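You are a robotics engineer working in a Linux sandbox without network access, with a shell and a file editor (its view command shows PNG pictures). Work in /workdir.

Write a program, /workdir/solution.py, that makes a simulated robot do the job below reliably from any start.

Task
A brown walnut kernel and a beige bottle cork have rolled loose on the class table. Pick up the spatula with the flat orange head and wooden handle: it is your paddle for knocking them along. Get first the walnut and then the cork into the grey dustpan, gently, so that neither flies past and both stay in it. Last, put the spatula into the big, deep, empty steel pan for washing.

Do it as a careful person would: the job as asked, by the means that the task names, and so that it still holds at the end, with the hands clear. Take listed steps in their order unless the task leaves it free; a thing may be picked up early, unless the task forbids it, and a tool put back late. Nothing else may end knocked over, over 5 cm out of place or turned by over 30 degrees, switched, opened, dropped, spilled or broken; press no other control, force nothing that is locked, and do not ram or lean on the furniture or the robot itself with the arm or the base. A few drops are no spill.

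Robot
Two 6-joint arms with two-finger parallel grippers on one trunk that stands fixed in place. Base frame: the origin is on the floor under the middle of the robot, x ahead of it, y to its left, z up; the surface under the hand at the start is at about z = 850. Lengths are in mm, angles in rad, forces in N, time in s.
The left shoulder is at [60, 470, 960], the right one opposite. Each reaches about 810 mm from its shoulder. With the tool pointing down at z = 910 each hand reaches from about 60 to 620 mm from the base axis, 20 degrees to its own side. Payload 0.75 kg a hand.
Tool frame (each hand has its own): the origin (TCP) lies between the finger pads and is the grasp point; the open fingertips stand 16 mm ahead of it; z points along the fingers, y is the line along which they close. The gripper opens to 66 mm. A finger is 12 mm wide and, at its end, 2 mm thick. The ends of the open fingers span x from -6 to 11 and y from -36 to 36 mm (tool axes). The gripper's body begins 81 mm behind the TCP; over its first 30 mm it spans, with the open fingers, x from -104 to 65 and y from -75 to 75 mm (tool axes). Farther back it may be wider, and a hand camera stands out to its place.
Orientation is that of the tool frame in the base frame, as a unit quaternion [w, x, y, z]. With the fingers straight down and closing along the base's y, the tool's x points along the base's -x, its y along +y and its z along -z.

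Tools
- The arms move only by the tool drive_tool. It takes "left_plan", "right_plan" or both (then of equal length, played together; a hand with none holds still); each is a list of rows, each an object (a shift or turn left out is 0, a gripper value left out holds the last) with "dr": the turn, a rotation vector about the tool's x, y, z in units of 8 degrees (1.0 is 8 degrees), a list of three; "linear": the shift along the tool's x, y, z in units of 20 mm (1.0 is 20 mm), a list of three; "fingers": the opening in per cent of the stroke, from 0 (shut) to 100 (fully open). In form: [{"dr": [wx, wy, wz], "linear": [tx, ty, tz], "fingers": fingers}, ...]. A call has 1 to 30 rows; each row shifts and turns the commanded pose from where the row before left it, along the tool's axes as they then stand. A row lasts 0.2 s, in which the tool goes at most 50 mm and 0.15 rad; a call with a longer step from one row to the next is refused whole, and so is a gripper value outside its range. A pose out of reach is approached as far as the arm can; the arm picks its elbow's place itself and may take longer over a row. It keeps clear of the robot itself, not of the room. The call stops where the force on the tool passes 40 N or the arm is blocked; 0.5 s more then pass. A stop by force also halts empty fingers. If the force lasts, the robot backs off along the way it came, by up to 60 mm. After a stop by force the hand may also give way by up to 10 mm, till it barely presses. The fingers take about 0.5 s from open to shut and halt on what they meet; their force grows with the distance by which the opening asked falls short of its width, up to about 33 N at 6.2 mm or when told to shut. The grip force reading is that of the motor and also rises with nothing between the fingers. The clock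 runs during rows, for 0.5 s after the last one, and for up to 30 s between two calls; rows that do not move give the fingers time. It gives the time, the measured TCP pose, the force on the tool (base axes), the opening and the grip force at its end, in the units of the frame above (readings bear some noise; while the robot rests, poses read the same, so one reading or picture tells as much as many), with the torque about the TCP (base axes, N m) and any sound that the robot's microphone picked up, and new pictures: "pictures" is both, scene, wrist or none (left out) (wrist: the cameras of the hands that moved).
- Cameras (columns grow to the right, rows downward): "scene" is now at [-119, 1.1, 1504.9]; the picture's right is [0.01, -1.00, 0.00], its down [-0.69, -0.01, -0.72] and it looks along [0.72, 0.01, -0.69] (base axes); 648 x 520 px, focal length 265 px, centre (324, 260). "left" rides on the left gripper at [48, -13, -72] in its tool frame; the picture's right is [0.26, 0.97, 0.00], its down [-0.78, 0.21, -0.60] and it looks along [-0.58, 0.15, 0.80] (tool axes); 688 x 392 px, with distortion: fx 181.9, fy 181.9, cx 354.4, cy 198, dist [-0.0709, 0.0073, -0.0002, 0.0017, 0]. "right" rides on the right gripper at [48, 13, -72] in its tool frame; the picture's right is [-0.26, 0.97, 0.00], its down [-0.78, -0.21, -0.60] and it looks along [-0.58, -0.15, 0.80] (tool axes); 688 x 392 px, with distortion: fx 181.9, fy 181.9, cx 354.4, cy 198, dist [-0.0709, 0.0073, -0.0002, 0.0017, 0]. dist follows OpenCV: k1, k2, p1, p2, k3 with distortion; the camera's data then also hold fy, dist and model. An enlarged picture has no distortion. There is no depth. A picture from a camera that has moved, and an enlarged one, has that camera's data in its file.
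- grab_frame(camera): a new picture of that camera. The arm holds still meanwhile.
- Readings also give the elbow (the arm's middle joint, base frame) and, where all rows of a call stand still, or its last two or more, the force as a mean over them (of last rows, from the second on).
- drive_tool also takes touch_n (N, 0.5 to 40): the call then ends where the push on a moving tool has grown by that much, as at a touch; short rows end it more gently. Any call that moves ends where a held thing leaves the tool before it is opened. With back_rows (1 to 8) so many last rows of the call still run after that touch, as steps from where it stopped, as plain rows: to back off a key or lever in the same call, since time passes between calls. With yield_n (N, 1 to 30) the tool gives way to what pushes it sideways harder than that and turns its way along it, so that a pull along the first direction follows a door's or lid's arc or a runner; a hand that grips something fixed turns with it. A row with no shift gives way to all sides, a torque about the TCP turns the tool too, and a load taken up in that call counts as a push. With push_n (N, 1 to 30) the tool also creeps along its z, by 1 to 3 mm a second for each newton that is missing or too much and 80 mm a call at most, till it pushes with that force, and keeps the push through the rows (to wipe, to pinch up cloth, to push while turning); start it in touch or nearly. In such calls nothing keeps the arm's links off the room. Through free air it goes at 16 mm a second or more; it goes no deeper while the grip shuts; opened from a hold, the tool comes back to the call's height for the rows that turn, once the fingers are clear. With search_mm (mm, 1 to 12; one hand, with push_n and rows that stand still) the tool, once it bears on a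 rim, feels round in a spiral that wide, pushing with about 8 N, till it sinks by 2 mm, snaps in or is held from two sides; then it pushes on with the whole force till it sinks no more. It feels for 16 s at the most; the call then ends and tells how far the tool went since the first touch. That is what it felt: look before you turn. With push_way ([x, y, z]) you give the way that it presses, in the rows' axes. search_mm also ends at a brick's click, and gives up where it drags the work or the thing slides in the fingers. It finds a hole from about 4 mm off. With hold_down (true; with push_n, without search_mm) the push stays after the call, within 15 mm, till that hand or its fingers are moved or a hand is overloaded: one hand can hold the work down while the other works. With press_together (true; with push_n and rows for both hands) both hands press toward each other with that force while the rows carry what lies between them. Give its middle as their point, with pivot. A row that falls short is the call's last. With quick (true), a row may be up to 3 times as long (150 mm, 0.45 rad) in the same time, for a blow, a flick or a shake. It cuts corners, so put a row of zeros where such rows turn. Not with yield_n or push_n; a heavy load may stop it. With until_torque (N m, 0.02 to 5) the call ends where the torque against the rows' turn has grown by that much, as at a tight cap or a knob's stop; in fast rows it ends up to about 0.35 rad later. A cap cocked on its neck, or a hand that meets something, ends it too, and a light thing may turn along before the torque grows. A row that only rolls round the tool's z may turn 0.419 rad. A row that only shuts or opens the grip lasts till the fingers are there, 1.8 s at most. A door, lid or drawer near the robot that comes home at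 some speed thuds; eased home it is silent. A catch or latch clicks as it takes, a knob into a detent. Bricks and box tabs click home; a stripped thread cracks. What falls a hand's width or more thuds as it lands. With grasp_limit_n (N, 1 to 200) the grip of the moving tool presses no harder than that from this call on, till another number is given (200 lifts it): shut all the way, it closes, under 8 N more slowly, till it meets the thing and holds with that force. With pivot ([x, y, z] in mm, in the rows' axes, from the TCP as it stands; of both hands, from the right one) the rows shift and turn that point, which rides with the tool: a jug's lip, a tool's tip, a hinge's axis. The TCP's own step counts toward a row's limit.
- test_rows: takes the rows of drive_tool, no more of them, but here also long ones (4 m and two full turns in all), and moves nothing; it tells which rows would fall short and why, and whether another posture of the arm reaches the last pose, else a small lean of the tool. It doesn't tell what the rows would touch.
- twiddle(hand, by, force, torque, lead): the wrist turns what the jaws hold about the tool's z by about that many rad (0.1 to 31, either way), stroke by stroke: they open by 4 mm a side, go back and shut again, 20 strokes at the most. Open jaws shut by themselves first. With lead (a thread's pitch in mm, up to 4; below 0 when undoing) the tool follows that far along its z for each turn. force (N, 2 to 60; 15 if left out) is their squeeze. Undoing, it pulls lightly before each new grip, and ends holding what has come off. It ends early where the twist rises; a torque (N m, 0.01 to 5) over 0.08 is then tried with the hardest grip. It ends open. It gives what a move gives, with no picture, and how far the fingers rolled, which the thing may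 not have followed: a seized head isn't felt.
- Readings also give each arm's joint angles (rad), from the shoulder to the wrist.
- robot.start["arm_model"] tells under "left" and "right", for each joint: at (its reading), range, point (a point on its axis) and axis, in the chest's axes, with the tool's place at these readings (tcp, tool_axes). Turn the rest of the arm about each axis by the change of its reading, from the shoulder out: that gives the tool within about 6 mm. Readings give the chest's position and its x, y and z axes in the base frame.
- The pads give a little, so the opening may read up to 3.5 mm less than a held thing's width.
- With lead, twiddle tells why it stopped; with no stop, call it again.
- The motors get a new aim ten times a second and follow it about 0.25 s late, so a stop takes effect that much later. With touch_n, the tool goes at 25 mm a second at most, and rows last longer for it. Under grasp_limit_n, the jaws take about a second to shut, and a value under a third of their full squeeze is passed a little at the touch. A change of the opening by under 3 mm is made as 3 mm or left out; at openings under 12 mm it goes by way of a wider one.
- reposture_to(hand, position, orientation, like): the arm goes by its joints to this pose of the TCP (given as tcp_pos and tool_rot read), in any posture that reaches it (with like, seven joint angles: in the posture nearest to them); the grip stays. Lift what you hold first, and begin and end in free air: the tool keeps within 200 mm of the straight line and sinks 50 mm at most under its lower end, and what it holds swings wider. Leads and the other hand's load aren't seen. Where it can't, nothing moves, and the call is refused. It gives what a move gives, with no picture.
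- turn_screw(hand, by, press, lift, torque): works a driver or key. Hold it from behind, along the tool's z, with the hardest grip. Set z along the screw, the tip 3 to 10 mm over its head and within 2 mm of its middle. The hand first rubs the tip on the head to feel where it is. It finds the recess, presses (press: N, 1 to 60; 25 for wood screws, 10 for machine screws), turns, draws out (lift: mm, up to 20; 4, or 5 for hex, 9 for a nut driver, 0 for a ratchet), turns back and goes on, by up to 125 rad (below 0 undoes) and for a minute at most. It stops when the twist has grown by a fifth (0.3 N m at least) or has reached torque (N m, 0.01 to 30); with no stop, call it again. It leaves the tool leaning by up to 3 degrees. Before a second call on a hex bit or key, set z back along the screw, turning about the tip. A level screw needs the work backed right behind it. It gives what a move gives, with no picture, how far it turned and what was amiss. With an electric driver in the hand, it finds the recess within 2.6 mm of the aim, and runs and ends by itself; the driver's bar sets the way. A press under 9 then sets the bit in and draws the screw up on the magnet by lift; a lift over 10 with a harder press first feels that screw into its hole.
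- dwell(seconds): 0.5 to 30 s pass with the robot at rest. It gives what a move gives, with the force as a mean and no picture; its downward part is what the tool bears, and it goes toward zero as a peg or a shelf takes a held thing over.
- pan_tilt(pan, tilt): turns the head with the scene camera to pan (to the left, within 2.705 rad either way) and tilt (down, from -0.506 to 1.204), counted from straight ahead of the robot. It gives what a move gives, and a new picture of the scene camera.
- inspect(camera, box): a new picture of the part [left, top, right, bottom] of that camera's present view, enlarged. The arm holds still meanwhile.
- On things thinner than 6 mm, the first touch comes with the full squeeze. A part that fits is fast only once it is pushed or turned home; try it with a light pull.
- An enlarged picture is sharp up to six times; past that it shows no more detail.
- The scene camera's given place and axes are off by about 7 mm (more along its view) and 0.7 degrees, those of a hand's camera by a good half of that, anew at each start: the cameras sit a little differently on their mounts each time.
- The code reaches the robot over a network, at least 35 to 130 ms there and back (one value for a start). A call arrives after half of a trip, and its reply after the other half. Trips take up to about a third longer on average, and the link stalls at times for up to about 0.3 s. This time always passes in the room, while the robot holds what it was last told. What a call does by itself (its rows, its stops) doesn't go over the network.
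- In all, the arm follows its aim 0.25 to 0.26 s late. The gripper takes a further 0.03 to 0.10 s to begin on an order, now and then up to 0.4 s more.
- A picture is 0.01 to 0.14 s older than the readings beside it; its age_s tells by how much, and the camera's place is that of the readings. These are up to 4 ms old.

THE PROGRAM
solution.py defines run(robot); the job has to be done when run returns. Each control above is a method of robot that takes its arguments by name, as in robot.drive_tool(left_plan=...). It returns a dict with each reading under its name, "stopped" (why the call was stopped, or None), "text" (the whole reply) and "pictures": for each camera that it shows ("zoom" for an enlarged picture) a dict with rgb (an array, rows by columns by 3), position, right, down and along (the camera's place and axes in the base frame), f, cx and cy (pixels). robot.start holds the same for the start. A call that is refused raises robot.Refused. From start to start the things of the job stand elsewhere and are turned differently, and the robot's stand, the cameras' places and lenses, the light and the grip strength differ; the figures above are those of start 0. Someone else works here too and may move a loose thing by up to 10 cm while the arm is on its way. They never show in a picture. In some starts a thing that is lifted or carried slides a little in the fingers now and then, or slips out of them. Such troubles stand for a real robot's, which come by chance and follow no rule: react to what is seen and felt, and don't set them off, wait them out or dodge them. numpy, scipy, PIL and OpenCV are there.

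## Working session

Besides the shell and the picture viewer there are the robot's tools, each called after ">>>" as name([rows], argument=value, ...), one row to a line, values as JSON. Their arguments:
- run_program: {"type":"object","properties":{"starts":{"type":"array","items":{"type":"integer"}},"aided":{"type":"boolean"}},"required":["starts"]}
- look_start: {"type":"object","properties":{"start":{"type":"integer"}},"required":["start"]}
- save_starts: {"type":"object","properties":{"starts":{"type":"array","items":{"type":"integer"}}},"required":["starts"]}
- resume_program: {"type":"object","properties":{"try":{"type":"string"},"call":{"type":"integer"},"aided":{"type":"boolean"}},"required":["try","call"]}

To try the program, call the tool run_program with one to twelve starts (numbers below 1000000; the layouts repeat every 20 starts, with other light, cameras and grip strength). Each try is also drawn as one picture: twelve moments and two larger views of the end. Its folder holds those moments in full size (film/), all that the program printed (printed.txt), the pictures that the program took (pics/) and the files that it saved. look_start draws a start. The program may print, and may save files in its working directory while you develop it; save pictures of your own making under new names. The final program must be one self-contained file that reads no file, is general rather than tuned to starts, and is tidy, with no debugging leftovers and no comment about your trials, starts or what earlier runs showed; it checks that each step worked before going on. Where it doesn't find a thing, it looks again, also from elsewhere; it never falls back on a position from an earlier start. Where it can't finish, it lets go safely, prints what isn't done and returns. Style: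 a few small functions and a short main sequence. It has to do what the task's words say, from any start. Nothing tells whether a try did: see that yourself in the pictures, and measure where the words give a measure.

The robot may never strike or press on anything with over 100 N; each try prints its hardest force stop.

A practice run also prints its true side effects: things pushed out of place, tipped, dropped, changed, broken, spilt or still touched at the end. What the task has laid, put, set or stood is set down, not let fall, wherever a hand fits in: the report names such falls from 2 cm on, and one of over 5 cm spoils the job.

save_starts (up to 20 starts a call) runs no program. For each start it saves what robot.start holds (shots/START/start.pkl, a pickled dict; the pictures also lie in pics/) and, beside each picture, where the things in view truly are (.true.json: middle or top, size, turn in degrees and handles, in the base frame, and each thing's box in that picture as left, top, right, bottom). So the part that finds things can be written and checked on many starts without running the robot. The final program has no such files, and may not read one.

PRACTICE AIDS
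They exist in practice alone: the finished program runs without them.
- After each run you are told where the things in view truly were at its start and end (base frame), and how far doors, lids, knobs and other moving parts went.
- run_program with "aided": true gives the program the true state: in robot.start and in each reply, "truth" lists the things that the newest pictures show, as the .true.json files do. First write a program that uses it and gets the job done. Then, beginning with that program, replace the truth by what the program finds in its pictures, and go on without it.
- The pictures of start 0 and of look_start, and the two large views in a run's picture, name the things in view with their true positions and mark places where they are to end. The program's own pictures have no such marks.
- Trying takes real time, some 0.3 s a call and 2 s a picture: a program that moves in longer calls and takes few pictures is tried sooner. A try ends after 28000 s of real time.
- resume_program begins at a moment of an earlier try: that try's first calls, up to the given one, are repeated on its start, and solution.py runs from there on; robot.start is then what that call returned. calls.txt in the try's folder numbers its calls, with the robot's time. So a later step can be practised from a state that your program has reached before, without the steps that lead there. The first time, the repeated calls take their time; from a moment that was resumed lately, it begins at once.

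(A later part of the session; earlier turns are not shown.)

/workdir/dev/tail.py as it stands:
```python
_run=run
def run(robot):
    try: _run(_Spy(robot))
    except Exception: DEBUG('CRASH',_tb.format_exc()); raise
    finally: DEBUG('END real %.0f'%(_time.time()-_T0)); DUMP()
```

View /workdir/v/b.png

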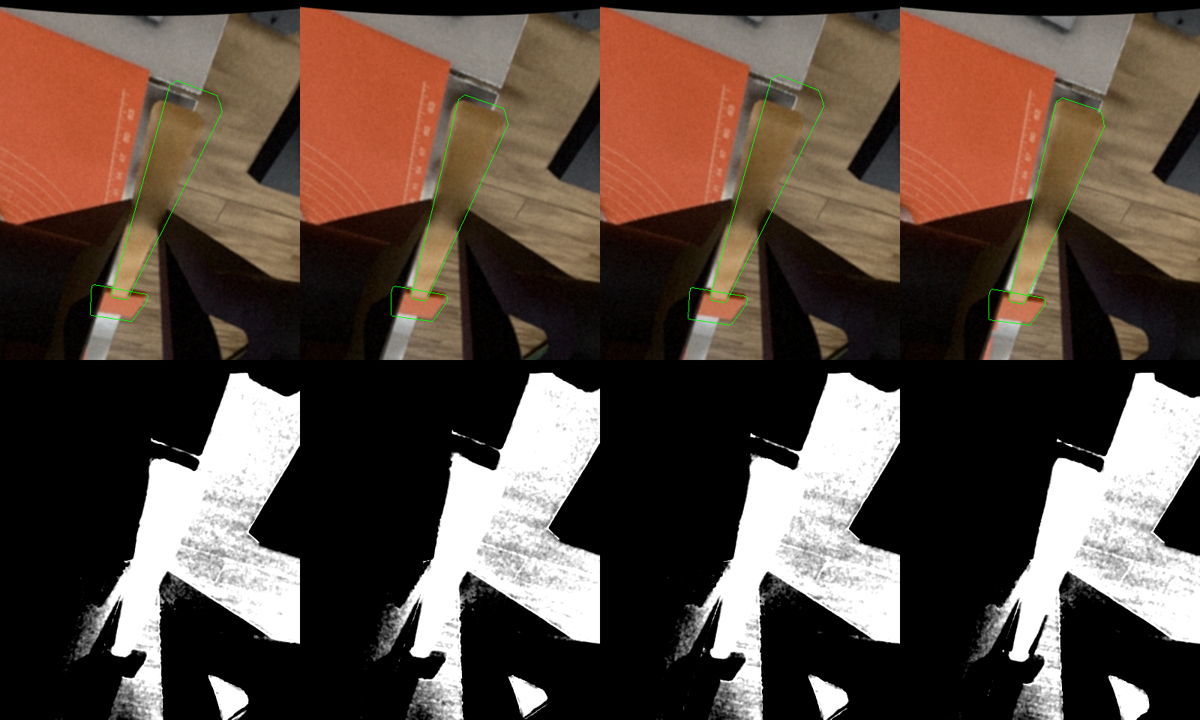

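```bash
cd /workdir && grep -E "#(58[6-9]|59[0-2]|65[89]|66.|71[3-9]|72.) things" runs/013_start168/debug.txt | cut -c1-150 | head; dev/brief.sh 013_start163; dev/brief.sh 013_start167 | cut -c1-120
```

```text
2963  903 #587 things walnut 1.5 1.44 [13.8 60.5 63.5] 0.12 0.0 [402.1 294. ] 0.09
2963  903 #587 things walnut 2.65 1.46 [12.5 53.  54.6] 0.18 0.0 [449.5 338.5] 0.14
2973  907 #589 things walnut 2.61 1.58 [11.5 51.6 63.2] 0.09 0.0 [402.4 294.2] 0.56
2986  912 #591 things walnut 0.75 1.11 [13.8 60.7 61.4] 0.11 0.0 [402.2 291.1] 0.22
2986  912 #591 things cork 3.95 1.53 [ 7.9 38.6 53.9] 0.33 0.0 [455.3 369.8] 0.18
3338 1024 #658 things walnut 1.66 1.41 [17.7 63.9 66.8] 0.11 0.0 [401.4 294.4] 0.94
3357 1032 #660 things walnut 1.35 1.39 [13.8 61.2 63.9] 0.11 0.0 [401.1 294.6] 0.09
3357 1032 #660 things walnut 3.32 0.63 [10.6 48.3 50.6] 0.14 0.0 [450.7 340.1] 0.14
3367 1035 #662 things walnut 2.31 1.5 [12.1 52.8 64.2] 0.09 0.0 [401.1 294.7] 0.56
3381 1040 #664 things walnut 0.93 1.2 [14.3 60.3 61.5] 0.12 0.0 [400.5 293.2] 0.22

#5 D588 190 y180 
#25 D588 190 y180 s0 [433 713] gripped a53/191 
#40 D588 190 y180 Pw(315,58>7,7 L84 d- g4) a50/198 
#57 D588 190 y180 Pw(347,127>10,0 L153 d-67 g4) flick (424 137 11 y118 t84) a48/203 
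#82 D595 193 y-178 Pw(380,133>10,0 L133 d-43 g4) a56/202 
#130 D597 193 y-178 Pw(382,135>10,0 L133 d-44 g4) flick (421 138 5 y79 t20) a55/202 
#156 D600 195 y-177 Pw(388,137>10,1 L133 d-42 g1) flick (444 140 7 y84 t13) a49/205 
#185 D604 197 y-176 Pw(414,141>10,1 L113 d-20 g1) flick (463 140 9 y85 t13) a48/205 
#211 D611 198 y-175 Pw(434,142>10,1 L93 d-7 g1) a42/206 
#242 D613 199 y-175 Pc(486,-4>-9,4 L58 d- g1) a38/206 
#261 D614 199 y-175 s0 [548] relay 0.95 release 
#279 D615 199 y-174 s0 [545] gripped a65/191 
#297 D617 200 y-174 Pc(429,-15>-1,10 L93 d- g1) a56/192 
#318 D617 200 y-174 Pc(390,54>6,8 L41 d-69 g1) a49/194 
#336 D617 200 y-174 Pc(384,105>10,1 L153 d-68 g6) a65/184 
#384 D619 205 y-175 Pc(394,112>10,1 L153 d-59 g6) a66/185 
#430 D619 204 y-176 relay 0.96 release 
#444 D618 204 y-176 handle slid 
#462 D591 192 y180 gripped a90/191 
#474 D591 190 y180 release washed 1.04 [-2.5  0.9  0. ] 
#488 D591 191 y-180 END real 2562

#5 D453 290 y172 
#25 D453 290 y172 s0 [2219 2378] s40 [2038 2327] s80 [1113 1502] s120 [ 726 1153] s160 [ 662 1080] handle slid 
#43 D607 261 y171 s0 [ 691 1100] s40 [ 635 1051] gripped a66/195 
#55 D607 261 y171 Pw(478,109>-10,2 L93 d- g4) a66/197 
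#75 D607 261 y171 Pw(367,91>2,10 L113 d- g4) a54/200 
#94 D607 261 y171 Pw(377,159>2,10 L43 d- g4) a51/201 
#109 D607 261 y171 Pw(354,220>10,-2 L153 d-66 g4) flick (443 196 9 y146 t46) a45/202 
#139 D610 262 y172 Pw(411,215>10,-1 L103 d-12 g4) flick (507 192 9 y171 t17) a34/201 
#168 D617 266 y175 s0 [ 140 1036] relay 0.96 release 
#181 D617 267 y174 s0 [ 140 1039] gripped a63/192 
#193 D617 267 y174 Pw(474,211>10,-1 L53 d40 g4) flick (558 193 10 y172 t37) a54/203 
#218 D632 275 y179 Pc(634,78>-10,0 L113 d- g4) a47/204 
#243 D632 275 y179 Pc(537,63>-9,5 L125 d- g4) a40/204 
#266 D633 275 y179 Pc(409,101>0,10 L123 d- g4) a37/204 
#286 D633 274 y179 s0 [295] relay 0.96 release 
#300 D633 275 y179 s0 [295] gripped a71/191 
#312 D633 275 y179 Pc(379,241>10,-0 L163 d-75 g4) flick (468 235 20 y82 t34) a72/198 
#337 D642 277 y-180 Pc(426,238>10,0 L133 d-40 g4) flick (486 239 14 y97 t87) a69/200 
#357 D647 278 y-179 Pc(450,240>10,0 L113 d-22 g4) a62/209 
#393 D649 277 y-178 relay 0.96 release 
#407 D649 278 y-178 handle slid 
#431 D453 284 y171 gripped a85/191 
#448 D453 285 y171 release washed 1.05 [-4.8 -0.   0. ] 
#467 D453 285 y171 END real 2496
```

```bash
cd /workdir && wc -l src/*.py dev/dbg.py dev/tail.py && cat src/a_geom.py
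```

```text
  269 src/a_geom.py
  133 src/b_arm.py
  301 src/c_fit.py
  178 src/d_plan.py
  325 src/e_job.py
   49 dev/dbg.py
    5 dev/tail.py
 1260 total
from copy import copy
from itertools import cycle, product

import cv2
import numpy as np
from numpy.linalg import inv, norm
from scipy import ndimage
from scipy.optimize import least_squares, minimize
from scipy.spatial.transform import Rotation

rad = np.radians
UP = np.array([0.0, 0.0, 1.0])
TABLE = 851.0                                   # top of the mat
RADIUS, HEIGHT = {"walnut": 14, "cork": 15}, {"walnut": 16, "cork": 29}

# The arms: shoulders, link lengths, joint ranges, and how far a joint lags when it runs up or down.
SIDE = {"left": -1, "right": 1}
SHOULDER = {"left": np.array([60.0, 470, 960]), "right": np.array([60.0, -470, 960])}
UPPER_ARM, FOREARM, HAND, CRANK = 305.9, 300.0, 199.8, 0.1974
Q_LOW, Q_HIGH = rad([-100, -95, 25, -168, 12, -168]), rad([120, 66, 170, 168, 121, 168])
LAG_UP, LAG_DOWN = rad([-0.15, -0.6, -0.45, -0.3, -0.1, -0.2]), rad([0.15, 1.7, 0.55, 0.4, 0.55, 0.2])


class Trouble(Exception):
    """A step of the job could not be done."""


# ---------------------------------------------------------------- geometry

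def ramp(value, low, high):
    return np.clip((value - low) / (high - low), 0, 1)


def turn(vector):
    return Rotation.from_rotvec(vector).as_matrix()


def turn_y(angle):
    return turn(np.multiply.outer(angle, [0, 1.0, 0]))


def turn_z(angle):
    return turn(np.multiply.outer(angle, UP))


def heading(angle):
    return np.stack([np.cos(angle), np.sin(angle), np.zeros_like(angle, float)], -1)


def frame(place, axes=np.eye(3)):
    """A pose as a 4 x 4 matrix, or many."""
    pose = np.zeros(np.broadcast_shapes(np.shape(place)[:-1], axes.shape[:-2]) + (4, 4))
    pose[..., :3, :3], pose[..., :3, 3], pose[..., 3, 3] = axes, place, 1
    return pose


def put(pose, points):
    """Points given in a pose's frame, in the outer frame."""
    place = pose[:3, 3] if pose.ndim == 2 else pose[..., None, :3, 3]
    return points @ np.swapaxes(pose[..., :3, :3], -1, -2) + place


def raised(pose, height):
    return frame(height * UP) @ pose


def between(start, goal, count):
    """Evenly spaced poses from after the start to the goal."""
    s, spin = np.arange(1, count + 1)[:, None] / count, Rotation.from_matrix(start[:3, :3].T @ goal[:3, :3]).as_rotvec()
    return frame(start[:3, 3] + s * (goal - start)[:3, 3], start[:3, :3] @ turn(s * spin))


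def lifted(xy, height=0.0):
    """The points at this height over the table."""
    xy = np.asarray(xy, float)[..., :2]
    return np.concatenate([xy, np.full_like(xy[..., :1], TABLE + height)], -1)


def forward(side, q):
    """TCP and tool axes for six joint angles."""
    s = SIDE[side]
    swing = turn_z(s * q[0])
    fore = swing @ turn_y(q[1] + q[2])
    axes = fore @ turn_z(s * q[3]) @ turn_y(q[4]) @ turn_z(s * q[5])
    elbow = SHOULDER[side] + UPPER_ARM * (swing @ turn_y(q[1] + CRANK))[:, 2]
    return elbow + FOREARM * fore[:, 2] + HAND * axes[:, 2], axes


def inverse(side, tcp, axes):
    """Joint angles (elbow up, wrist unflipped) for one or many poses; NaN beyond reach."""
    s = SIDE[side]
    w = tcp - HAND * axes[..., 2] - SHOULDER[side]
    d = norm(w, axis=-1)
    swing, lean = np.arctan2(w[..., 1], w[..., 0]), np.arccos(w[..., 2] / d)
    with np.errstate(invalid="ignore"):
        upper = lean - np.arccos((UPPER_ARM ** 2 + d * d - FOREARM ** 2) / (2 * UPPER_ARM * d)) - CRANK
        fore = lean + np.arccos((FOREARM ** 2 + d * d - UPPER_ARM ** 2) / (2 * FOREARM * d))
    fz = heading(swing) * np.sin(fore)[..., None] + UP * np.cos(fore)[..., None]
    fy = heading(swing + np.pi / 2)
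    mx, my, mz = ((v[..., None] * axes).sum(-2) for v in (np.cross(fy, fz), fy, fz))
    return np.stack([s * swing, upper, fore - upper, s * np.arctan2(my[..., 2], mx[..., 2]),
                     np.arccos(np.clip(mz[..., 2], -1, 1)), s * np.arctan2(mz[..., 1], -mz[..., 0])], -1)


def joint_room(q):
    """Distance to the nearest end of a joint's range; negative where the pose can't be taken."""
    return np.nan_to_num(np.minimum(q - Q_LOW, Q_HIGH - q), nan=-1).min(-1)


# ---------------------------------------------------------------- cameras

class View:
    """A picture with its camera's place, axes (right, down, along) and lens."""

    def __init__(self, rgb, place, axes, f, centre, dist=None):
        self.rgb, self.place, self.axes, self.f, self.centre, self.dist = rgb, place, axes, f, centre, dist

    @classmethod
    def of(cls, picture):
        axes = Rotation.from_matrix(np.column_stack([picture[k] for k in ("right", "down", "along")])).as_matrix()
        return cls(picture["rgb"], np.array(picture["position"], float), axes, picture["f"],
                   np.array([picture["cx"], picture["cy"]]) - 0.5, picture.get("dist"))

    def placed(self, place, axes):
        return View(self.rgb, place, axes, self.f, self.centre, self.dist)

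    def pixels(self, points):
        d = (points - self.place) @ self.axes
        depth = np.where(d[..., 2] > 0.35 * norm(d, axis=-1), d[..., 2], np.nan)
        x, y = d[..., 0] / depth, d[..., 1] / depth
        if self.dist is not None:
            k1, k2, p1, p2, k3 = self.dist
            r2 = x * x + y * y
            g = 1 + r2 * (k1 + r2 * (k2 + r2 * k3))
            x, y = x * g + 2 * p1 * x * y + p2 * (r2 + 2 * x * x), y * g + p1 * (r2 + 2 * y * y) + 2 * p2 * x * y
        return np.nan_to_num(np.stack([x, y], -1) * self.f + self.centre, nan=-1e4)

    def rays(self, columns, rows):
        """The ray of each pixel of an undistorted picture of this size."""
        xy = (np.stack(np.meshgrid(np.arange(columns), np.arange(rows)), -1) - self.centre) / self.f
        return np.concatenate([xy, np.ones_like(xy[..., :1])], -1) @ self.axes.T

    def sample(self, points, image=None):
        """The image's values at these points in space; zero outside the picture."""
        image = self.rgb if image is None else image
        uv = self.pixels(points).astype(np.float32)
        flat = uv.reshape(-1, uv.shape[-2], 2)
        values = cv2.remap(image, flat[..., 0], flat[..., 1], cv2.INTER_LINEAR)
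        return values.reshape(uv.shape[:-1] + image.shape[2:])


def meet(origin, rays, height=0.0):
    return origin + rays * ((TABLE + height - origin[2]) / rays[..., 2:])


def table_grid(xs, ys, height=0.0):
    return lifted(np.stack(np.meshgrid(xs, ys, indexing="ij"), -1), height)


def orange(rgb):
    r, g, b = np.moveaxis(rgb.astype(np.float32), -1, 0)
    return (g < 0.56 * r) & (b < 0.5 * r) & (r > 80)


def blur(image, sigma):
    return cv2.GaussianBlur(image.astype(np.float32), (0, 0), sigma)


def mat_print(rgb):
    """The white print on the mat in a top view, and where the mat shows."""
    box = np.ones((7, 7), np.uint8)
    mat = cv2.erode(cv2.morphologyEx(orange(rgb).astype(np.uint8), cv2.MORPH_CLOSE, box), box)
    white = np.log(rgb[..., 1:].sum(-1, dtype=np.float32) + 8) * mat
    fine, coarse = (blur(white, s) / (blur(mat, s) + 1e-3) for s in (1, 4))
    return (fine - coarse) * mat, mat


def match_print(seen, known, grid, reach, half):
    """Patches of the print in one top view, where they lie in the other, and how sharply."""
    (a, a_mat), (b, b_mat) = seen, known
    edge, found = half + reach, []
    for i in range(edge, a.shape[0] - edge, half):
        for j in range(edge, a.shape[1] - edge, half):
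            patch = np.s_[i - half:i + half, j - half:j + half]
            if a_mat[patch].mean() < 0.5 or b_mat[patch].mean() < 0.4:
                continue
            s = cv2.matchTemplate(b[i - edge:i + edge, j - edge:j + edge], a[patch], cv2.TM_CCORR_NORMED)
            m, n = np.unravel_index(s.argmax(), s.shape)
            if s[m, n] < 0.35 or min(m, n) == 0 or max(m, n) == 2 * reach:
                continue
            p = s[m - 1:m + 2, n - 1:n + 2].astype(float)
            cross = (p[0, 2] + p[2, 0] - p[0, 0] - p[2, 2]) / 4
            bend = np.array([[2 * p[1, 1] - p[0, 1] - p[2, 1], cross], [cross, 2 * p[1, 1] - p[1, 0] - p[1, 2]]])
            sharp, ways = np.linalg.eigh(bend)
            if sharp[0] > 1e-4:
                fraction = np.linalg.solve(bend, [p[2, 1] - p[0, 1], p[1, 2] - p[1, 0]]) / 2
                shift = np.clip(fraction, -1, 1) + [m - reach, n - reach]
                found.append((grid[i, j], grid[i, j] + [*shift, 0], (ways * np.sqrt(sharp / sharp[1])).T * s[m, n]))
    return [np.array(column) for column in zip(*found)]


class Calibration:
    """What the readings don't tell: the errors of the head camera, the joints and the hand cameras.

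    They are estimated, picture by picture, from the print on the mat as head and hands see it.
    For each arm: joint offsets, the play in the present posture, the camera's mount, the shoulder's place.
    """
    ARM_SPREAD = np.r_[rad([1.2, 1.2, 1.2, 2.5, 2.5, 2.5]), rad([0.15, 0.12, 0.15, 0.4, 0.3, 0.3]),
                       rad([0.35] * 3), [3.0] * 3, [2.0] * 3]
    GRID = table_grid(np.arange(190.0, 910), np.arange(-500.0, 620))

    def __init__(self):
        spread = np.r_[rad([0.6] * 3), [6.0] * 3, self.ARM_SPREAD, self.ARM_SPREAD]
        self.x, self.cov, self.pictures = np.zeros(len(spread)), np.diag(spread ** 2), {"left": 0, "right": 0}

    @staticmethod
    def start(side):
        return 6 if side == "left" else 27

    def head(self, view, x=None):
        x = self.x if x is None else x
        return view.placed(view.place + x[3:6], turn(x[:3]) @ view.axes)

    def arm(self, side, x=None):
        """Joint offsets, camera turn, camera shift and shoulder shift."""
        a = (self.x if x is None else x)[self.start(side):]
        return a[:6] + a[6:12], a[12:15], a[15:18], a[18:21]

    def hand(self, side, q, mounted, x=None):
        """The true view of a hand camera that is given in the tool frame."""
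        offsets, tilt, shift, base = self.arm(side, x)
        tcp, axes = forward(side, q + offsets)
        return mounted.placed(tcp + base + axes @ (mounted.place + shift), axes @ turn(tilt) @ mounted.axes)

    def update(self, side, q, mounted, overview):
        """Learn from one hand picture; False if the print wasn't recognised in it."""
        play = self.start(side) + np.arange(6, 12)
        mean, cov = self.x.copy(), self.cov.copy()
        mean[play], cov[play], cov[:, play] = 0, 0, 0
        cov[play, play] = self.ARM_SPREAD[6:12] ** 2
        root, z = np.linalg.cholesky(cov), np.zeros(len(mean))
        wide = [(50, 45, (12, 5, 2))] if self.pictures[side] < 3 else []
        for reach, half, scales in wide + [(14, 30, (3, 1)), (4, 25, (0.6,))]:
            x = mean + root @ z
            head, hand = self.head(overview, x), self.hand(side, q, mounted, x)
            found = match_print(mat_print(hand.sample(self.GRID)), mat_print(head.sample(self.GRID)), self.GRID, reach, half)
            if not found or len(found[0]) < 12:
                return False
            rays = (found[0] - hand.place) @ hand.axes, (found[1] - head.place) @ head.axes

            def misfit(z):
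                views = self.hand(side, q, mounted, mean + root @ z), self.head(overview, mean + root @ z)
                a, b = (meet(v.place, r @ v.axes.T)[:, :2] for v, r in zip(views, rays))
                return np.einsum("nij,nj->ni", found[2], a - b)

            def cost(z, scale):
                e = misfit(z)
                return np.r_[(e / np.sqrt(0.4 * scale ** 2 + 0.4 * (e ** 2).sum(1, keepdims=True))).ravel(), z]

            for scale in scales:
                fit = least_squares(cost, z, args=(scale,), max_nfev=12)
                z = fit.x
        good = norm(misfit(z), axis=1) < 0.6
        DEBUG('sight', side, good.sum(), len(good), round(z @ z, 1))
        if good.sum() < 25 or good.mean() < 0.55:
            return False
        self.x, self.cov = mean + root @ z, root @ inv(fit.jac.T @ fit.jac) @ root.T
        self.pictures[side] += 1
        return True
```

```bash
cd /workdir && cat src/b_arm.py && cat dev/dbg.py dev/tail.py
```

```text
# ---------------------------------------------------------------- the arms

class Arm:
    """One arm, moved in true coordinates, with the friction of its joints allowed for."""

    def __init__(self, robot, side, calibration):
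        self.robot, self.side, self.calibration = robot, side, calibration
        self.take(robot.start)
        tcp, axes = forward(side, self.q)
        view = View.of(robot.start["pictures"][side])
        self.mount = view.placed((view.place - tcp) @ axes, axes.T @ view.axes)
        self.lag = np.array([LAG_DOWN, LAG_UP])
        self.way, self.aim = np.zeros(6), self.q

    def take(self, reply):
        side = self.side
        rough = np.delete(reply[side + "_joint angles"], 2)
        axes = Rotation.from_quat(np.roll(reply[side + "_tool_rot"], -1)).as_matrix()
        fine = inverse(side, np.array(reply[side + "_tcp_pos"], float), axes)
        self.q = fine if np.abs(fine - rough).max() < 0.02 else rough
        self.gap, self.force = reply[side + "_finger_gap"], np.array(reply[side + "_contact_force"])
        self.reply = reply

    def pose(self, q=None):
        offsets, _, _, base = self.calibration.arm(self.side)
        tcp, axes = forward(self.side, (self.q if q is None else q) + offsets)
        return frame(tcp + base, axes)

    def joints(self, pose):
        offsets, _, _, base = self.calibration.arm(self.side)
        return inverse(self.side, pose[..., :3, 3] - base, pose[..., :3, :3]) - offsets

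    def ease(self, pose):
        """From 0 where the arm can't take a pose to 1 where its joints have plenty of room."""
        return ramp(joint_room(self.joints(pose)), rad(2), rad(14))

    def reposture(self, q):
        """Go by the joints; this also tells the motors' aim anew after a stop."""
        tcp, axes = forward(self.side, q)
        quaternion = np.roll(Rotation.from_matrix(axes).as_quat(), 1)
        self.take(self.robot.reposture_to(hand=self.side, position=tcp.tolist(), orientation=quaternion.tolist(),
                                          like=np.insert(q, 2, 0).tolist()))
        self.aim, self.way = q, np.clip((q - self.q) / rad(0.5), -1, 1)

    def follow(self, path, fingers=None):
        """Run through these joint angles, a row for each."""
        if not np.isfinite(path).all():
            raise Trouble(f"the {self.side} arm can't reach that far")
        rows, last = [], self.q
        for q in path:
            self.way = np.clip(self.way + (q - last) / rad(0.1), -1, 1)
            aim = q - self.lag.mean(0) - self.way * (self.lag[1] - self.lag[0]) / 2
            rows += self.rows(self.aim, aim)
            self.aim, last = aim, q
        if fingers is not None:
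            rows[0]["fingers"] = fingers
        for first in range(0, len(rows), 30):
            self.take(self.robot.drive_tool(**{self.side + "_plan": rows[first:first + 30]}))
            if self.reply["stopped"] or "out of reach" in self.reply["text"]:
                DEBUG('STOP', self.reply["text"])
                self.reposture(self.q)
                raise Trouble(f"the {self.side} arm was stopped")
        error = np.clip(self.q - last, -0.02, 0.02)
        DEBUG_ERR(self, last)
        self.lag[1] += 0.35 * error * (self.way > 0.9)
        self.lag[0] += 0.35 * error * (self.way < -0.9)

    def rows(self, q0, q1):
        (p0, r0), (p1, r1) = forward(self.side, q0), forward(self.side, q1)
        shift, spin = (p1 - p0) @ r0, Rotation.from_matrix(r0.T @ r1).as_rotvec()
        if norm(shift) > 49 or norm(spin) > 0.148 or np.abs(q1 - q0).max() > 0.2:
            return self.rows(q0, (q0 + q1) / 2) + self.rows((q0 + q1) / 2, q1)
        return [{"linear": (shift / 20).tolist(), "dr": (spin / rad(8)).tolist()}]

    def line(self, goal, step=25):
        """Go straight to a pose, by about `step` mm a row."""
        start = self.pose()
        count = int(max(norm((goal - start)[:3, 3]) / step, norm((goal - start)[:3, :3]) / 0.14)) + 1
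        self.follow(self.joints(between(start, goal, count)))

    def path(self, *postures):
        """Joint angles from the present ones through these postures, all joints in step."""
        path = [self.q]
        for q in postures:
            count = int(max(np.abs(q - path[-1]).sum() / 0.22, norm((self.pose(q) - self.pose(path[-1]))[:3, 3]) / 38)) + 1
            path += list(np.linspace(path[-1], q, count + 1)[1:])
        return np.array(path[1:])

    def settle(self, goal, point=np.zeros(3), within=(3, 3, 1.0)):
        """Correct the pose till this point of the tool is close enough to its place."""
        for _ in range(5):
            if np.any(np.abs(put(self.pose(), point) - put(goal, point)) > within):
                self.line(goal)

    def grip(self, fingers):
        self.take(self.robot.drive_tool(**{self.side + "_plan": [{"fingers": fingers}]}))

    def picture(self):
        view = View.of(self.robot.grab_frame(camera=self.side)["pictures"][self.side])
        return view.placed(self.mount.place, self.mount.axes)


class Head:
    """The scene camera, held still over the table."""

    def __init__(self, robot, calibration):
        self.robot, self.calibration = robot, calibration
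        self.aims = cycle([(0.0, 0.85), (0.12, 0.78), (-0.12, 0.92)])
        self.turn()

    def turn(self):
        pan, tilt = next(self.aims)
        self.wide = View.of(self.robot.pan_tilt(pan=pan, tilt=tilt)["pictures"]["scene"])

    def enlarge(self, middle, f):
        half = np.array([324, 260]) * self.wide.f / f
        middle = np.clip(middle, half, np.array([648, 520]) - half)
        box = np.round(np.r_[middle - half, middle + half]).astype(int).tolist()
        return View.of(self.robot.inspect(camera="scene", box=box)["pictures"]["zoom"])

    def look_at(self, point, f=1400):
        return self.calibration.head(self.enlarge(self.calibration.head(self.wide).pixels(point), f))

    def survey(self, f=800):
        """The whole work place in one picture, joined from two enlarged ones; not yet calibrated."""
        joined = View(None, self.wide.place, self.wide.axes, f, np.array([630.0, 255.0]))
        points = joined.place + 1000 * joined.rays(1260, 510)
        left, right = (self.enlarge(self.wide.pixels(points[255, column]), f).sample(points) for column in (315, 945))
        gain = left[:, 625:635].mean((0, 1)) / right[:, 625:635].mean((0, 1))
        joined.rgb = np.hstack([left[:, :630], np.clip(right[:, 630:] * gain, 0, 255).astype(np.uint8)])
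        return joined
import pickle as _pk, time as _time, traceback as _tb
np.set_printoptions(precision=1, suppress=True, linewidth=190)
_LOG=[]; _OUT=[]; _T0=_time.time(); _TRUTH={}; _ST={'clock':0,'n':0,'pics':0}
def DEBUG(*a):
    s='%4.0f %4.0f #%d '%(_time.time()-_T0,_ST['clock'],_ST['n'])+' '.join(str(round(float(x),2) if isinstance(x,(float,np.floating)) else x) for x in a)
    if globals().get('ECHO'): print(s[13:])
    else:
        with open('debug.txt','a') as f: f.write(s+'\n')
def KEEP(tag,**k): _LOG.append((tag,dict(k,T=dict(_TRUTH),n=_ST['n'])))
def DUMP():
    _pk.dump(_LOG,open('log.pkl','wb'))
def DEBUG_ERR(arm,last): pass
def _yaw(P): return round(float(np.degrees(np.arctan2(P[1,0],P[0,0]))))
def _t(n): 
    t=_TRUTH.get(n); return '' if t is None else '(%d %d %d y%d t%d)'%(*t['centre'][:2],t['centre'][2]-851,t['yaw'],t['tilt'])
def DEBUG_SCENE(job):
    s=job.scene; KEEP('scene',v=vars(job.overview),x=job.calibration.x.copy(),s=dict(vars(s)),held=None if not job.holder else job.holder.pose()@job.seat)
    DEBUG('SCENE dp',put(s.dustpan,np.array([171.5,0,0]))[:2],_yaw(s.dustpan),_t('dustpan'),'pan',s.pan[:2,3],_yaw(s.pan),_t('deep steel pan'),'sp',None if s.spatula is None else (put(s.spatula,np.array([-117.5,0,0]))[:2],_yaw(s.spatula)),_t('dough spatula'))
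    DEBUG('      ',*[x for n,m in (('walnut','walnut kernel'),('cork','bottle cork')) for x in (n,None if s.things[n] is None else '%s in dp %s'%(s.things[n][:2],put(inv(s.dustpan),s.things[n])[:2]),_t(m))])
def _seat(seat): 
    S=(PAD-seat[:3,3])@seat[:3,:3]; return 'angle %.1f pad %s'%(np.degrees(np.arctan2(-seat[0,0],seat[2,0])),S)
def DEBUG_SEAT(job,view):
    KEEP('seat',v=vars(view),x=job.calibration.x.copy(),side=job.holder.side,q=job.holder.q,seat=job.seat,before=job.first_seat); DEBUG('seat',_seat(job.seat),'gap',job.holder.gap)
def DEBUG_VIEW(tag,sight,solids,*a):
    im=sight.view.rgb[...,::-1].copy()
    for s in solids: cv2.polylines(im,[sight.hull(s).round().astype(np.int32)],True,(0,255,0),1)
    cv2.imwrite('dv_%03d_%s.png'%(_ST['n'],tag),im); KEEP('view_'+tag,v=vars(sight.view),solids=solids); DEBUG(tag,*a)
def DEBUG_TRUTH(job,tag,*a):
    if not _TRUTH: return
    if tag in('down','flicked','release'):
        p=job.left.pose()[:3,3] if job.holder is not job.right else job.right.pose()[:3,3]
        job.left.robot.grab_frame(camera=(job.holder or job.left).side)
    out=[]
    if job.holder:
        W=job.holder.pose()@job.seat; t=_TRUTH['dough spatula']
        out=['tip',W[:2,3],'low %.1f true %.0f'%(put(W,bar(-235,0,52,8,0,0))[:,2].min()-TABLE,t['foot_top_z'][0]-TABLE),'cerr',put(W,np.array([-117.5,0,0]))-t['centre']]
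    DEBUG('   ',tag,*a,*out,'W',_t('walnut kernel'),'C',_t('bottle cork'),'D',_t('dustpan'))
class _Spy:
    def __init__(s,r): s._r=r; s.start=r.start; s.Refused=r.Refused; s._see(r.start)
    def _see(s,r):
        for t in r.get('truth') or []: _TRUTH[t['name']]=t
        _ST['clock']=r.get('clock',_ST['clock'])
    def __getattr__(s,k):
        def f(**a):
            _ST['n']+=1; r=getattr(s._r,k)(**a); s._see(r)
            for l in r['text'].split('\n'):
                if 'sound' in l.lower() or 'heard' in l.lower(): DEBUG('SOUND',l[:150])
            return r
        return f
_run=run
def run(robot):
    try: _run(_Spy(robot))
    except Exception: DEBUG('CRASH',_tb.format_exc()); raise
    finally: DEBUG('END real %.0f'%(_time.time()-_T0)); DUMP()
```

```bash
cd /workdir && cat src/c_fit.py
```

```text
# ---------------------------------------------------------------- shapes

def bar(start, end, width, thickness, height=0.0, bevel=1.5):
    """Corners of a bevelled box along x."""
    signs = np.array(list(product((-1, 1), repeat=3)))
    half = np.array([end - start, width, thickness]) / 2
    return np.vstack([signs * (half - bevel * (1 - keep)) for keep in np.eye(3)]) + [(start + end) / 2, 0, height]


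def dashes(*paths, count=12):
    """Short pieces (pairs of points) of these polylines."""
    points = [np.linspace(a, b, count + 1) for path in paths for a, b in zip(path[:-1], path[1:])]
    return np.concatenate([np.stack([p[:-1], p[1:]], 1) for p in points])


# The spatula's frame: origin at the middle of the head's front edge, x from handle to head, z off its flat.
HANDLE, BLADE = bar(-235, -76, 15, 9), bar(-80, 0, 52, 8)
BLADE_EDGES = dashes([(-80, 8, 3), (-80, 26, 3), (0, 26, 3), (0, -26, 3), (-80, -26, 3), (-80, -8, 3)])
# The dustpan's frame: origin on the table under the middle of the lip's edge, x inward. The pan's: under its middle.
DUSTPAN_EDGES = dashes([(0, -120, 0), (0, 120, 0)], [(45, -120, 5), (45, 120, 5)],
                       [(14, -120, 7), (162, -120, 49), (212, -120, 49), (212, 120, 49), (162, 120, 49), (14, 120, 7)])
PAN_EDGES = dashes(*([(x, y, 100), (-x, y, 100), (-x, -y, 100), (x, -y, 100), (x, y, 100)] for x, y in ((129.5, 97), (124.5, 92))))
PAD = np.array([6.0, 0, 12])                    # where the fingers pinch, in the tool frame
DUSTPAN, PAN = np.vstack([*DUSTPAN_EDGES, bar(0, 212, 240, 4, 2)]), bar(-132, 132, 200, 100, 50)

# How the loose things look: the area on the table (plain, and more for each unit of the view's slant), and the mean and
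# spread of the size, tan, richness, lightness, mottling and bare surroundings.
AREA = {"walnut": np.array([330, 100]), "cork": np.array([400, 500])}
LOOKS = {"walnut": np.array([[0, 0.145, 0.64, 0.65, 0.12, 0], [0.26, 0.033, 0.08, 0.09, 0.05, 0.17]]),
         "cork": np.array([[0, 0.09, 0.43, 0.75, 0.2, 0], [0.26, 0.018, 0.06, 0.09, 0.05, 0.17]])}


# ---------------------------------------------------------------- finding things in pictures

def climb(score, start, steps, finest=0.03):
    """The parameters near the start that score best."""
    x, steps = np.array(start, float), np.array(steps, float)
    for size in (1.0, 0.3):
        simplex = np.vstack([np.zeros(len(x)), size * np.eye(len(x))])
        x = x + steps * minimize(lambda z: -score(x + steps * z), simplex[0], method="Nelder-Mead",
                                 options={"initial_simplex": simplex, "xatol": finest, "fatol": np.inf}).x
    return x


def nudge(score, pose, size=3.0):
    """The best pose near this one, shifted and turned on the table."""
    def moved(x):
        return pose @ frame([x[0], x[1], 0], turn_z(x[2]))
    return moved(climb(lambda x: score(moved(x)), np.zeros(3), size * np.array([1, 1, 0.007])))


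class Sight:
    """A view with what its pixels look like, each from 0 to 1, taking the mat's colour as the measure."""

    def __init__(self, view):
        self.view = view
        rgb, mat = blur(view.rgb, 0.7), orange(view.rgb)
        greys = rgb[(np.ptp(rgb, axis=-1) < 0.3 * rgb.max(-1)) & (rgb[..., 0] > 0.35 * np.median(rgb[mat, 0])) & (rgb.max(-1) < 245)]
        r, g, b = np.moveaxis(rgb / np.median(np.vstack([greys / greys[:, :1], np.ones((300, 3), np.float32)]), 0), -1, 0)
        hue, rich, light = np.arctan2(1.732 * (g - b), 2 * r - g - b), (r - b) / (r + 5), r / np.median(r[mat])
        tan = (g - b - np.median((g - b)[mat] / (r - b)[mat]) * (r - b)) / (r + 0.15 * np.median(r[mat]))   # 0 for mat, greys and blends
        hue, saturation = np.degrees(hue - np.median(hue[mat])), rich / np.median(rich[mat])
        self.colours, self.dark = np.dstack([tan, rich, light]), ramp(light, 0.5, 0.33)
        self.brown = ramp(hue, 7, 13) * ramp(hue, 48, 38) * ramp(saturation, 0.27, 0.42) * ramp(light, 0.13, 0.22)
        self.beige = ramp(tan - 0.1 * rich ** 2, 0.015, 0.035) * ramp(light, 0.1, 0.2)
        self.grey = ramp(saturation, 0.45, 0.25) * (r > 0)
        self.mat = ramp(hue, 6, 3) * ramp(saturation, 0.5, 0.7) * ramp(light, 0.55, 0.7)
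        self.head = ramp(hue, 1.5, 3.5) * ramp(hue, 11, 8) * ramp(saturation, 0.8, 0.9)
        self.sums = np.pad(np.cumsum(2 * self.brown - 1 + 0.9 * self.dark * (1 - self.brown), 1), ((0, 0), (1, 0)))
        self.slopes = [np.dstack(np.gradient(blur(np.log(view.rgb + 15.0), s) * s, axis=(1, 0))) for s in (2.5, 1.3)]

    def hull(self, corners):
        """The outline of a convex solid in the picture."""
        pixels = self.view.pixels(corners).astype(np.float32)
        ahead = pixels[:, 0] > -5000
        return cv2.convexHull(pixels[ahead] if ahead.any() else pixels)[:, 0]

    def area(self, corners):
        return cv2.contourArea(self.hull(corners)) + 1

    def wood(self, corners):
        """Wooden pixels less other pixels within the outline."""
        hull = self.hull(corners)
        edges = np.roll(hull, -1, 0) - hull
        x, y = (hull + edges * ((np.arange(24) + 0.5) / 24)[:, None, None]).T
        return ndimage.map_coordinates(self.sums, [y, x + 0.5], order=1, mode="nearest").mean(1) @ edges[:, 1]

    def edges(self, pieces, fine=True):
        """How much the picture changes across these pieces of line."""
        along = np.diff(self.view.pixels(pieces), axis=1)[:, 0]
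        along /= norm(along, axis=1, keepdims=True) + 1e-9
        slope = self.view.sample(pieces.mean(1), self.slopes[fine])
        across = norm(slope[:, :3] * along[:, 1:] - slope[:, 3:] * along[:, :1], axis=1)
        return np.mean(across / (across + 0.2))

    def outline(self, pieces, pose):
        """The pose near this one at which the pieces lie on edges."""
        def rough(p):
            return self.edges(put(p, pieces), False)
        pose = max((pose @ frame([x, y, 0], turn_z(a)) for x, y, a in product(*np.outer([3, 4, 0.015], np.arange(-3, 4)))), key=rough)
        return nudge(lambda p: self.edges(put(p, pieces)), nudge(rough, pose), 1.5)

    def outside(self, corners, margin):
        """A picture that is 1 but for the outline of a convex solid."""
        mask, hull = np.ones(self.brown.shape, np.float32), self.hull(corners).astype(np.int32)
        return cv2.polylines(cv2.fillConvexPoly(mask, hull, 0), [hull], True, 0, 2 * margin)

    def search(self, height, span, boxes):
        """The flat pose at which the boxes (picture, from x, to x, width) sum up highest."""
        grid = table_grid(np.arange(-140.0, 1240, 3), self.view.place[1] + np.arange(-690.0, 690, 3))
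        tops = [self.view.sample(grid + UP * height, box[0]) for box in boxes]
        tops.append(np.where((grid[..., 0] > span[0]) & (grid[..., 0] < span[1]), 0.0, -9.0))
        boxes, size, found = boxes + [(None, -2, 2, 3)], grid.shape[:2], []
        for degrees in range(0, 360, 4):
            spin = cv2.getRotationMatrix2D((230, 230), -degrees, 1)
            score = sum(np.roll(cv2.blur(cv2.warpAffine(top, spin, size), (round(width / 3), round((end - start) / 3))),
                                -round((start + end) / 6), 0) for top, (_, start, end, width) in zip(tops, boxes))
            i, j = np.unravel_index(score.argmax(), size)
            place = grid[230, 230] + turn_z(rad(degrees)) @ [3 * i - 690, 3 * j - 690, 0]
            found.append((score[i, j], frame(place, turn_z(rad(degrees)))))
        return max(found, key=lambda f: f[0])[1]


def mat_edges(sight):
    """The near and the far edge of the mat."""
    xs = np.arange(150.0, 950, 2)
    rows = sight.view.sample(table_grid(xs, np.arange(-250.0, 400, 5)), sight.mat).mean(1) > 0.15
    runs = ndimage.label(ndimage.binary_closing(rows, iterations=4))[0]
    return xs[runs == np.bincount(runs, runs > 0).argmax()][[0, -1]]


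def find_dustpan(sight, span):
    """By its black lip with the grey floor behind it."""
    pose = sight.search(5, span, [(sight.dark, 0, 45, 240), (-0.7 * sight.dark, -30, 125, 270), (sight.grey, 45, 200, 240),
                                     (-0.5 * sight.grey, 0, 200, 300)])
    pose = sight.outline(DUSTPAN_EDGES, pose)
    DEBUG('dustpan', sight.edges(put(pose, DUSTPAN_EDGES)))
    if sight.edges(put(pose, DUSTPAN_EDGES)) < 0.38:
        raise Trouble("the dustpan wasn't found")
    return pose


def find_pan(sight, span, dustpan):
    """By its rim around a grey opening."""
    grey = sight.grey * sight.outside(put(dustpan, DUSTPAN), 3)
    change = norm(sight.slopes[1], axis=-1)
    change = change / (change + 0.2)
    pose = sight.search(100, span, [(grey, -123, 123, 183), (-0.4 * grey, -150, 150, 237),
                                       (8 * change, -135, 135, 207), (-6.45 * change, -123, 123, 183)])
    pose = sight.outline(PAN_EDGES, pose)
    DEBUG('pan', sight.edges(put(pose, PAN_EDGES)))
    if sight.edges(put(pose, PAN_EDGES)) < 0.28:
        raise Trouble("the steel pan wasn't found")
    return pose


def fit_spatula(sight, pose):
    """The lying spatula near this pose, and how well it matches, up to about 1."""
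    def score(p):
        head = sight.view.sample(put(p, BLADE_EDGES[:, 0] * 0.7 - [12, 0, 0]), sight.head).mean()
        return 0.4 * sight.wood(put(p, HANDLE)) / size + 0.6 * sight.edges(put(p, BLADE_EDGES)) + 0.3 * head
    size = sight.area(put(pose, HANDLE))
    pose = nudge(score, pose, 4)
    DEBUG('fit', np.round([sight.wood(put(pose, HANDLE)) / size, sight.edges(put(pose, BLADE_EDGES)), sight.view.sample(put(pose, BLADE_EDGES[:, 0] * 0.7 - [12, 0, 0]), sight.head).mean()], 2).tolist())
    return score(pose), pose


def find_spatula(sight, span, pan):
    """By its straight wooden handle, with the head at one end of it; None if it doesn't lie on the table."""
    brown = sight.brown * sight.outside(put(pan, PAN), 1)
    middle = sight.search(4.5, span, [(brown, -78, 78, 15), (-brown, -96, 96, 57)])
    fits = [fit_spatula(sight, middle @ frame([155 * way, 0, 4.5], turn_z(np.pi * (way < 0)))) for way in (1, -1)]
    match, pose = max(fits, key=lambda fit: fit[0])
    return pose if match > 0.55 and span[0] < put(pose, HANDLE)[:, 0].mean() < span[1] else None


def find_things(sight, near, far, dustpan, hidden):
    """Where the walnut and the cork lie; None for one that doesn't show.

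    Bare steel mirrors brown things, so a patch counts less if neither mat nor dustpan lies around it.
    """
    grid, eye = table_grid(np.arange(near - 45, far + 20), np.arange(-450.0, 600), 10), sight.view.place
    beige = blur(sight.view.sample(grid, sight.beige * np.prod([sight.outside(solid, 6) for solid in hidden], 0)), 2.5)
    colours = sight.view.sample(grid, sight.colours)
    ground = sight.view.sample(grid, np.maximum(sight.mat, 1 - sight.outside(put(dustpan, DUSTPAN), 12)))
    ground = np.maximum(ground, 0.65 * (grid[..., 0] < near)) * (grid[..., 0] < far - 25)
    patches = ndimage.label(ndimage.binary_fill_holes(beige > 0.45))[0]
    cores = ndimage.minimum_filter(patches, 4)
    rings = ndimage.maximum_filter(patches, 19) * (ndimage.maximum_filter(patches, 7) == 0)
    things, least = {"walnut": None, "cork": None}, {"walnut": 4.0, "cork": 4.0}
    for number in np.flatnonzero(np.bincount(cores.ravel()) > 40)[1:]:
        patch, core = patches == number, colours[cores == number]
        ray = grid[patch].mean(0) - eye
        slant, bare = norm(ray[:2] / ray[2]), 1 - ground[rings == number].sum() / (np.sum(rings == number) + 1)
        sizes = {name: patch.sum() / (AREA[name] @ [1, slant]) for name in things}
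        misfits = {name: norm(([np.log(sizes[name]), *core.mean(0), np.log(core[:, 2] + 0.05).std(), bare] - mean) / spread)
                   for name, (mean, spread) in LOOKS.items()}
        name = min(misfits, key=misfits.get)
        DEBUG('things', name, misfits[name], sizes[name], core.mean(0) * 100, np.log(core[:, 2] + 0.05).std(), bare, grid[patch].mean(0)[:2], slant) if misfits[name] < 5.5 else None
        if misfits[name] < least[name] and slant < 1.4:
            things[name], least[name] = lifted(meet(eye, ray, HEIGHT[name] / 2)), misfits[name]
            if name == "cork" and things["walnut"] is None and sizes[name] > 1.4:      # the two touch
                richest = lifted(grid.reshape(-1, 3)[blur(patch * (colours[..., 0] * colours[..., 1] - 0.03), 6).argmax()])
                away = (richest - things["cork"]) / (norm(richest - things["cork"]) + 1)
                things = {"walnut": things["cork"] + 18 * away, "cork": things["cork"] - 9 * away}
    return things


def straightened(view):
    """The middle of a hand camera's view, without distortion."""
    straight = View(None, view.place, view.axes, 260, np.array([200.0, 330]))
    straight.rgb = view.sample(view.place + straight.rays(400, 480))
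    return straight


def drooped(seat, angle):
    """The spatula's pose in the tool frame once its head has sunk by this angle about the finger pads."""
    pad = put(inv(seat), PAD)
    return seat @ frame(pad, turn_y(angle)) @ frame(-pad)


def find_seat(view, seat):
    """How the spatula has slid from this seat in the fingers and how far it droops, from a view in the tool frame.

    A spatula that doesn't show hangs down behind the fingers.
    """
    sight, pad = Sight(straightened(view)), put(inv(seat), PAD)
    sight.sums *= 1 + 4 * ramp(np.arange(len(sight.sums)) - sight.view.pixels(PAD)[1], 20, 80)[:, None]   # the far end shows small

    def slid(x):
        return seat @ frame(pad, turn_z(x[4])) @ frame(x[1:4] - pad)

    def score(x):
        if np.any(np.abs(x - [0.25, 20, 0, 0, 0]) > [0.7, 26, 1.5, 4, 0.04]):
            return -1e9
        return sight.wood(put(drooped(slid(x), x[0]), HANDLE)) - np.sum((x / [1, 1, 0.3, 0.3, 0.005]) ** 2)

    starts = sorted(np.array(list(product(rad(np.arange(-16, 45, 2)), range(0, 36, 5), [0], [0], [0]))), key=score)[-3:]
    x = max((climb(score, x, [0.04, 3, 1, 1, 0.02]) for x in starts), key=score)
    shaft = put(drooped(slid(x), x[0]), np.outer(np.linspace(-135, -85, 20), [1, 0, 0]))
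    match = sight.view.sample(shaft, sight.brown).mean()
    DEBUG('seat fit', np.degrees(x[0]), x[1:4], np.degrees(x[4]), 'match', match)
    return (slid(x), x[0]) if match > 0.6 else (seat, rad(40))


class Scene:
    """Where everything stands in an overview. `held` is the spatula's pose if a hand has it."""

    def __init__(self, view, held):
        sight = Sight(view)
        self.near, self.far = mat_edges(sight)
        self.dustpan = find_dustpan(sight, (self.near - 60, self.far))
        self.pan = find_pan(sight, (self.near, self.far), self.dustpan)
        self.home, self.spatula, self.things = self.dustpan, None, {"walnut": None, "cork": None}
        self.add(sight, held)

    def add(self, sight, held):
        """Fill in the loose things that are still missing."""
        if held is None and self.spatula is None:
            self.spatula = find_spatula(sight, (self.near - 50, self.far - 60), self.pan)
        spatula = self.spatula if held is None else held
        hidden = [put(self.pan, PAN)] + ([] if spatula is None else [put(spatula, HANDLE), put(spatula, BLADE)])
        found = find_things(sight, self.near, self.far, self.dustpan, hidden)
        self.things = {name: found[name] if place is None else place for name, place in self.things.items()}

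    def depth(self, name):
        """How far behind the dustpan's edge this thing lies; 0 if it is outside."""
        x, y, _ = put(inv(self.dustpan), self.things[name])
        return x if 0 < x < 212 and abs(y) < 120 else 0

    def changed(self, sight, held):
        """Whether a later picture shows the mat where something stood."""
        mat = sight.mat * (1 if held is None else sight.outside(put(held, BLADE), 8))
        square = np.array(list(product(np.linspace(-1, 1, 15), np.linspace(-1, 1, 15), [0])))
        tops = [(put(self.dustpan, square * [95, 108, 0] + [106, 0, 5]), 0.06), (put(self.pan, square * [120, 86, 0] + 100 * UP), 0.06)]
        tops += [(place + 4 * square + HEIGHT[name] / 2 * UP, 0.7) for name, place in self.things.items() if place is not None]
        DEBUG('bared', [round(float(sight.view.sample(points, mat).mean()), 2) for points, limit in tops])
        return any(sight.view.sample(points, mat).mean() > limit for points, limit in tops)

    def obstacles(self):
        """Upright boxes (pose, from corner, to corner, rounding), by name."""
        base, d = frame(TABLE * UP), self.dustpan
        boxes = {name: [(frame(place), (0, 0, 0), (0, 0, HEIGHT[name] - RADIUS[name]), RADIUS[name])]
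                 for name, place in self.things.items() if place is not None}
        boxes["walls"] = [(d, (x, y, 0), (212, y, top), 2) for y in (-120, 120) for x, top in ((0, 22), (70, 48))]
        boxes["walls"].append((d, (212, -120, 0), (212, 120, 48), 2))
        boxes["grip"] = [(d, (212, 0, 0), (330, 0, 52), 13)]
        boxes["pan"] = [(self.pan, (-130, -97, 0), (130, 97, 100), 0)]
        boxes["room"] = [(base, (self.far + 45, -2000, 0), (2000, 2000, 140), 0), (base, (0, -150, 0), (130, 150, 800), 0),
                         (base, (0, -600, 0), (110, 600, 200), 0), (base, (0, -2000, 0), (2000, -620, 80), 0)]
        return boxes

    def clearance(self, points, *but):
        """How far these points are from the nearest obstacle, but for the named ones."""
        least = np.inf
        for pose, low, high, rounding in sum((boxes for name, boxes in self.obstacles().items() if name not in but), []):
            local = put(inv(pose), points)
            least = np.minimum(least, norm(local - np.clip(local, low, high), axis=-1) - rounding)
        return least
```

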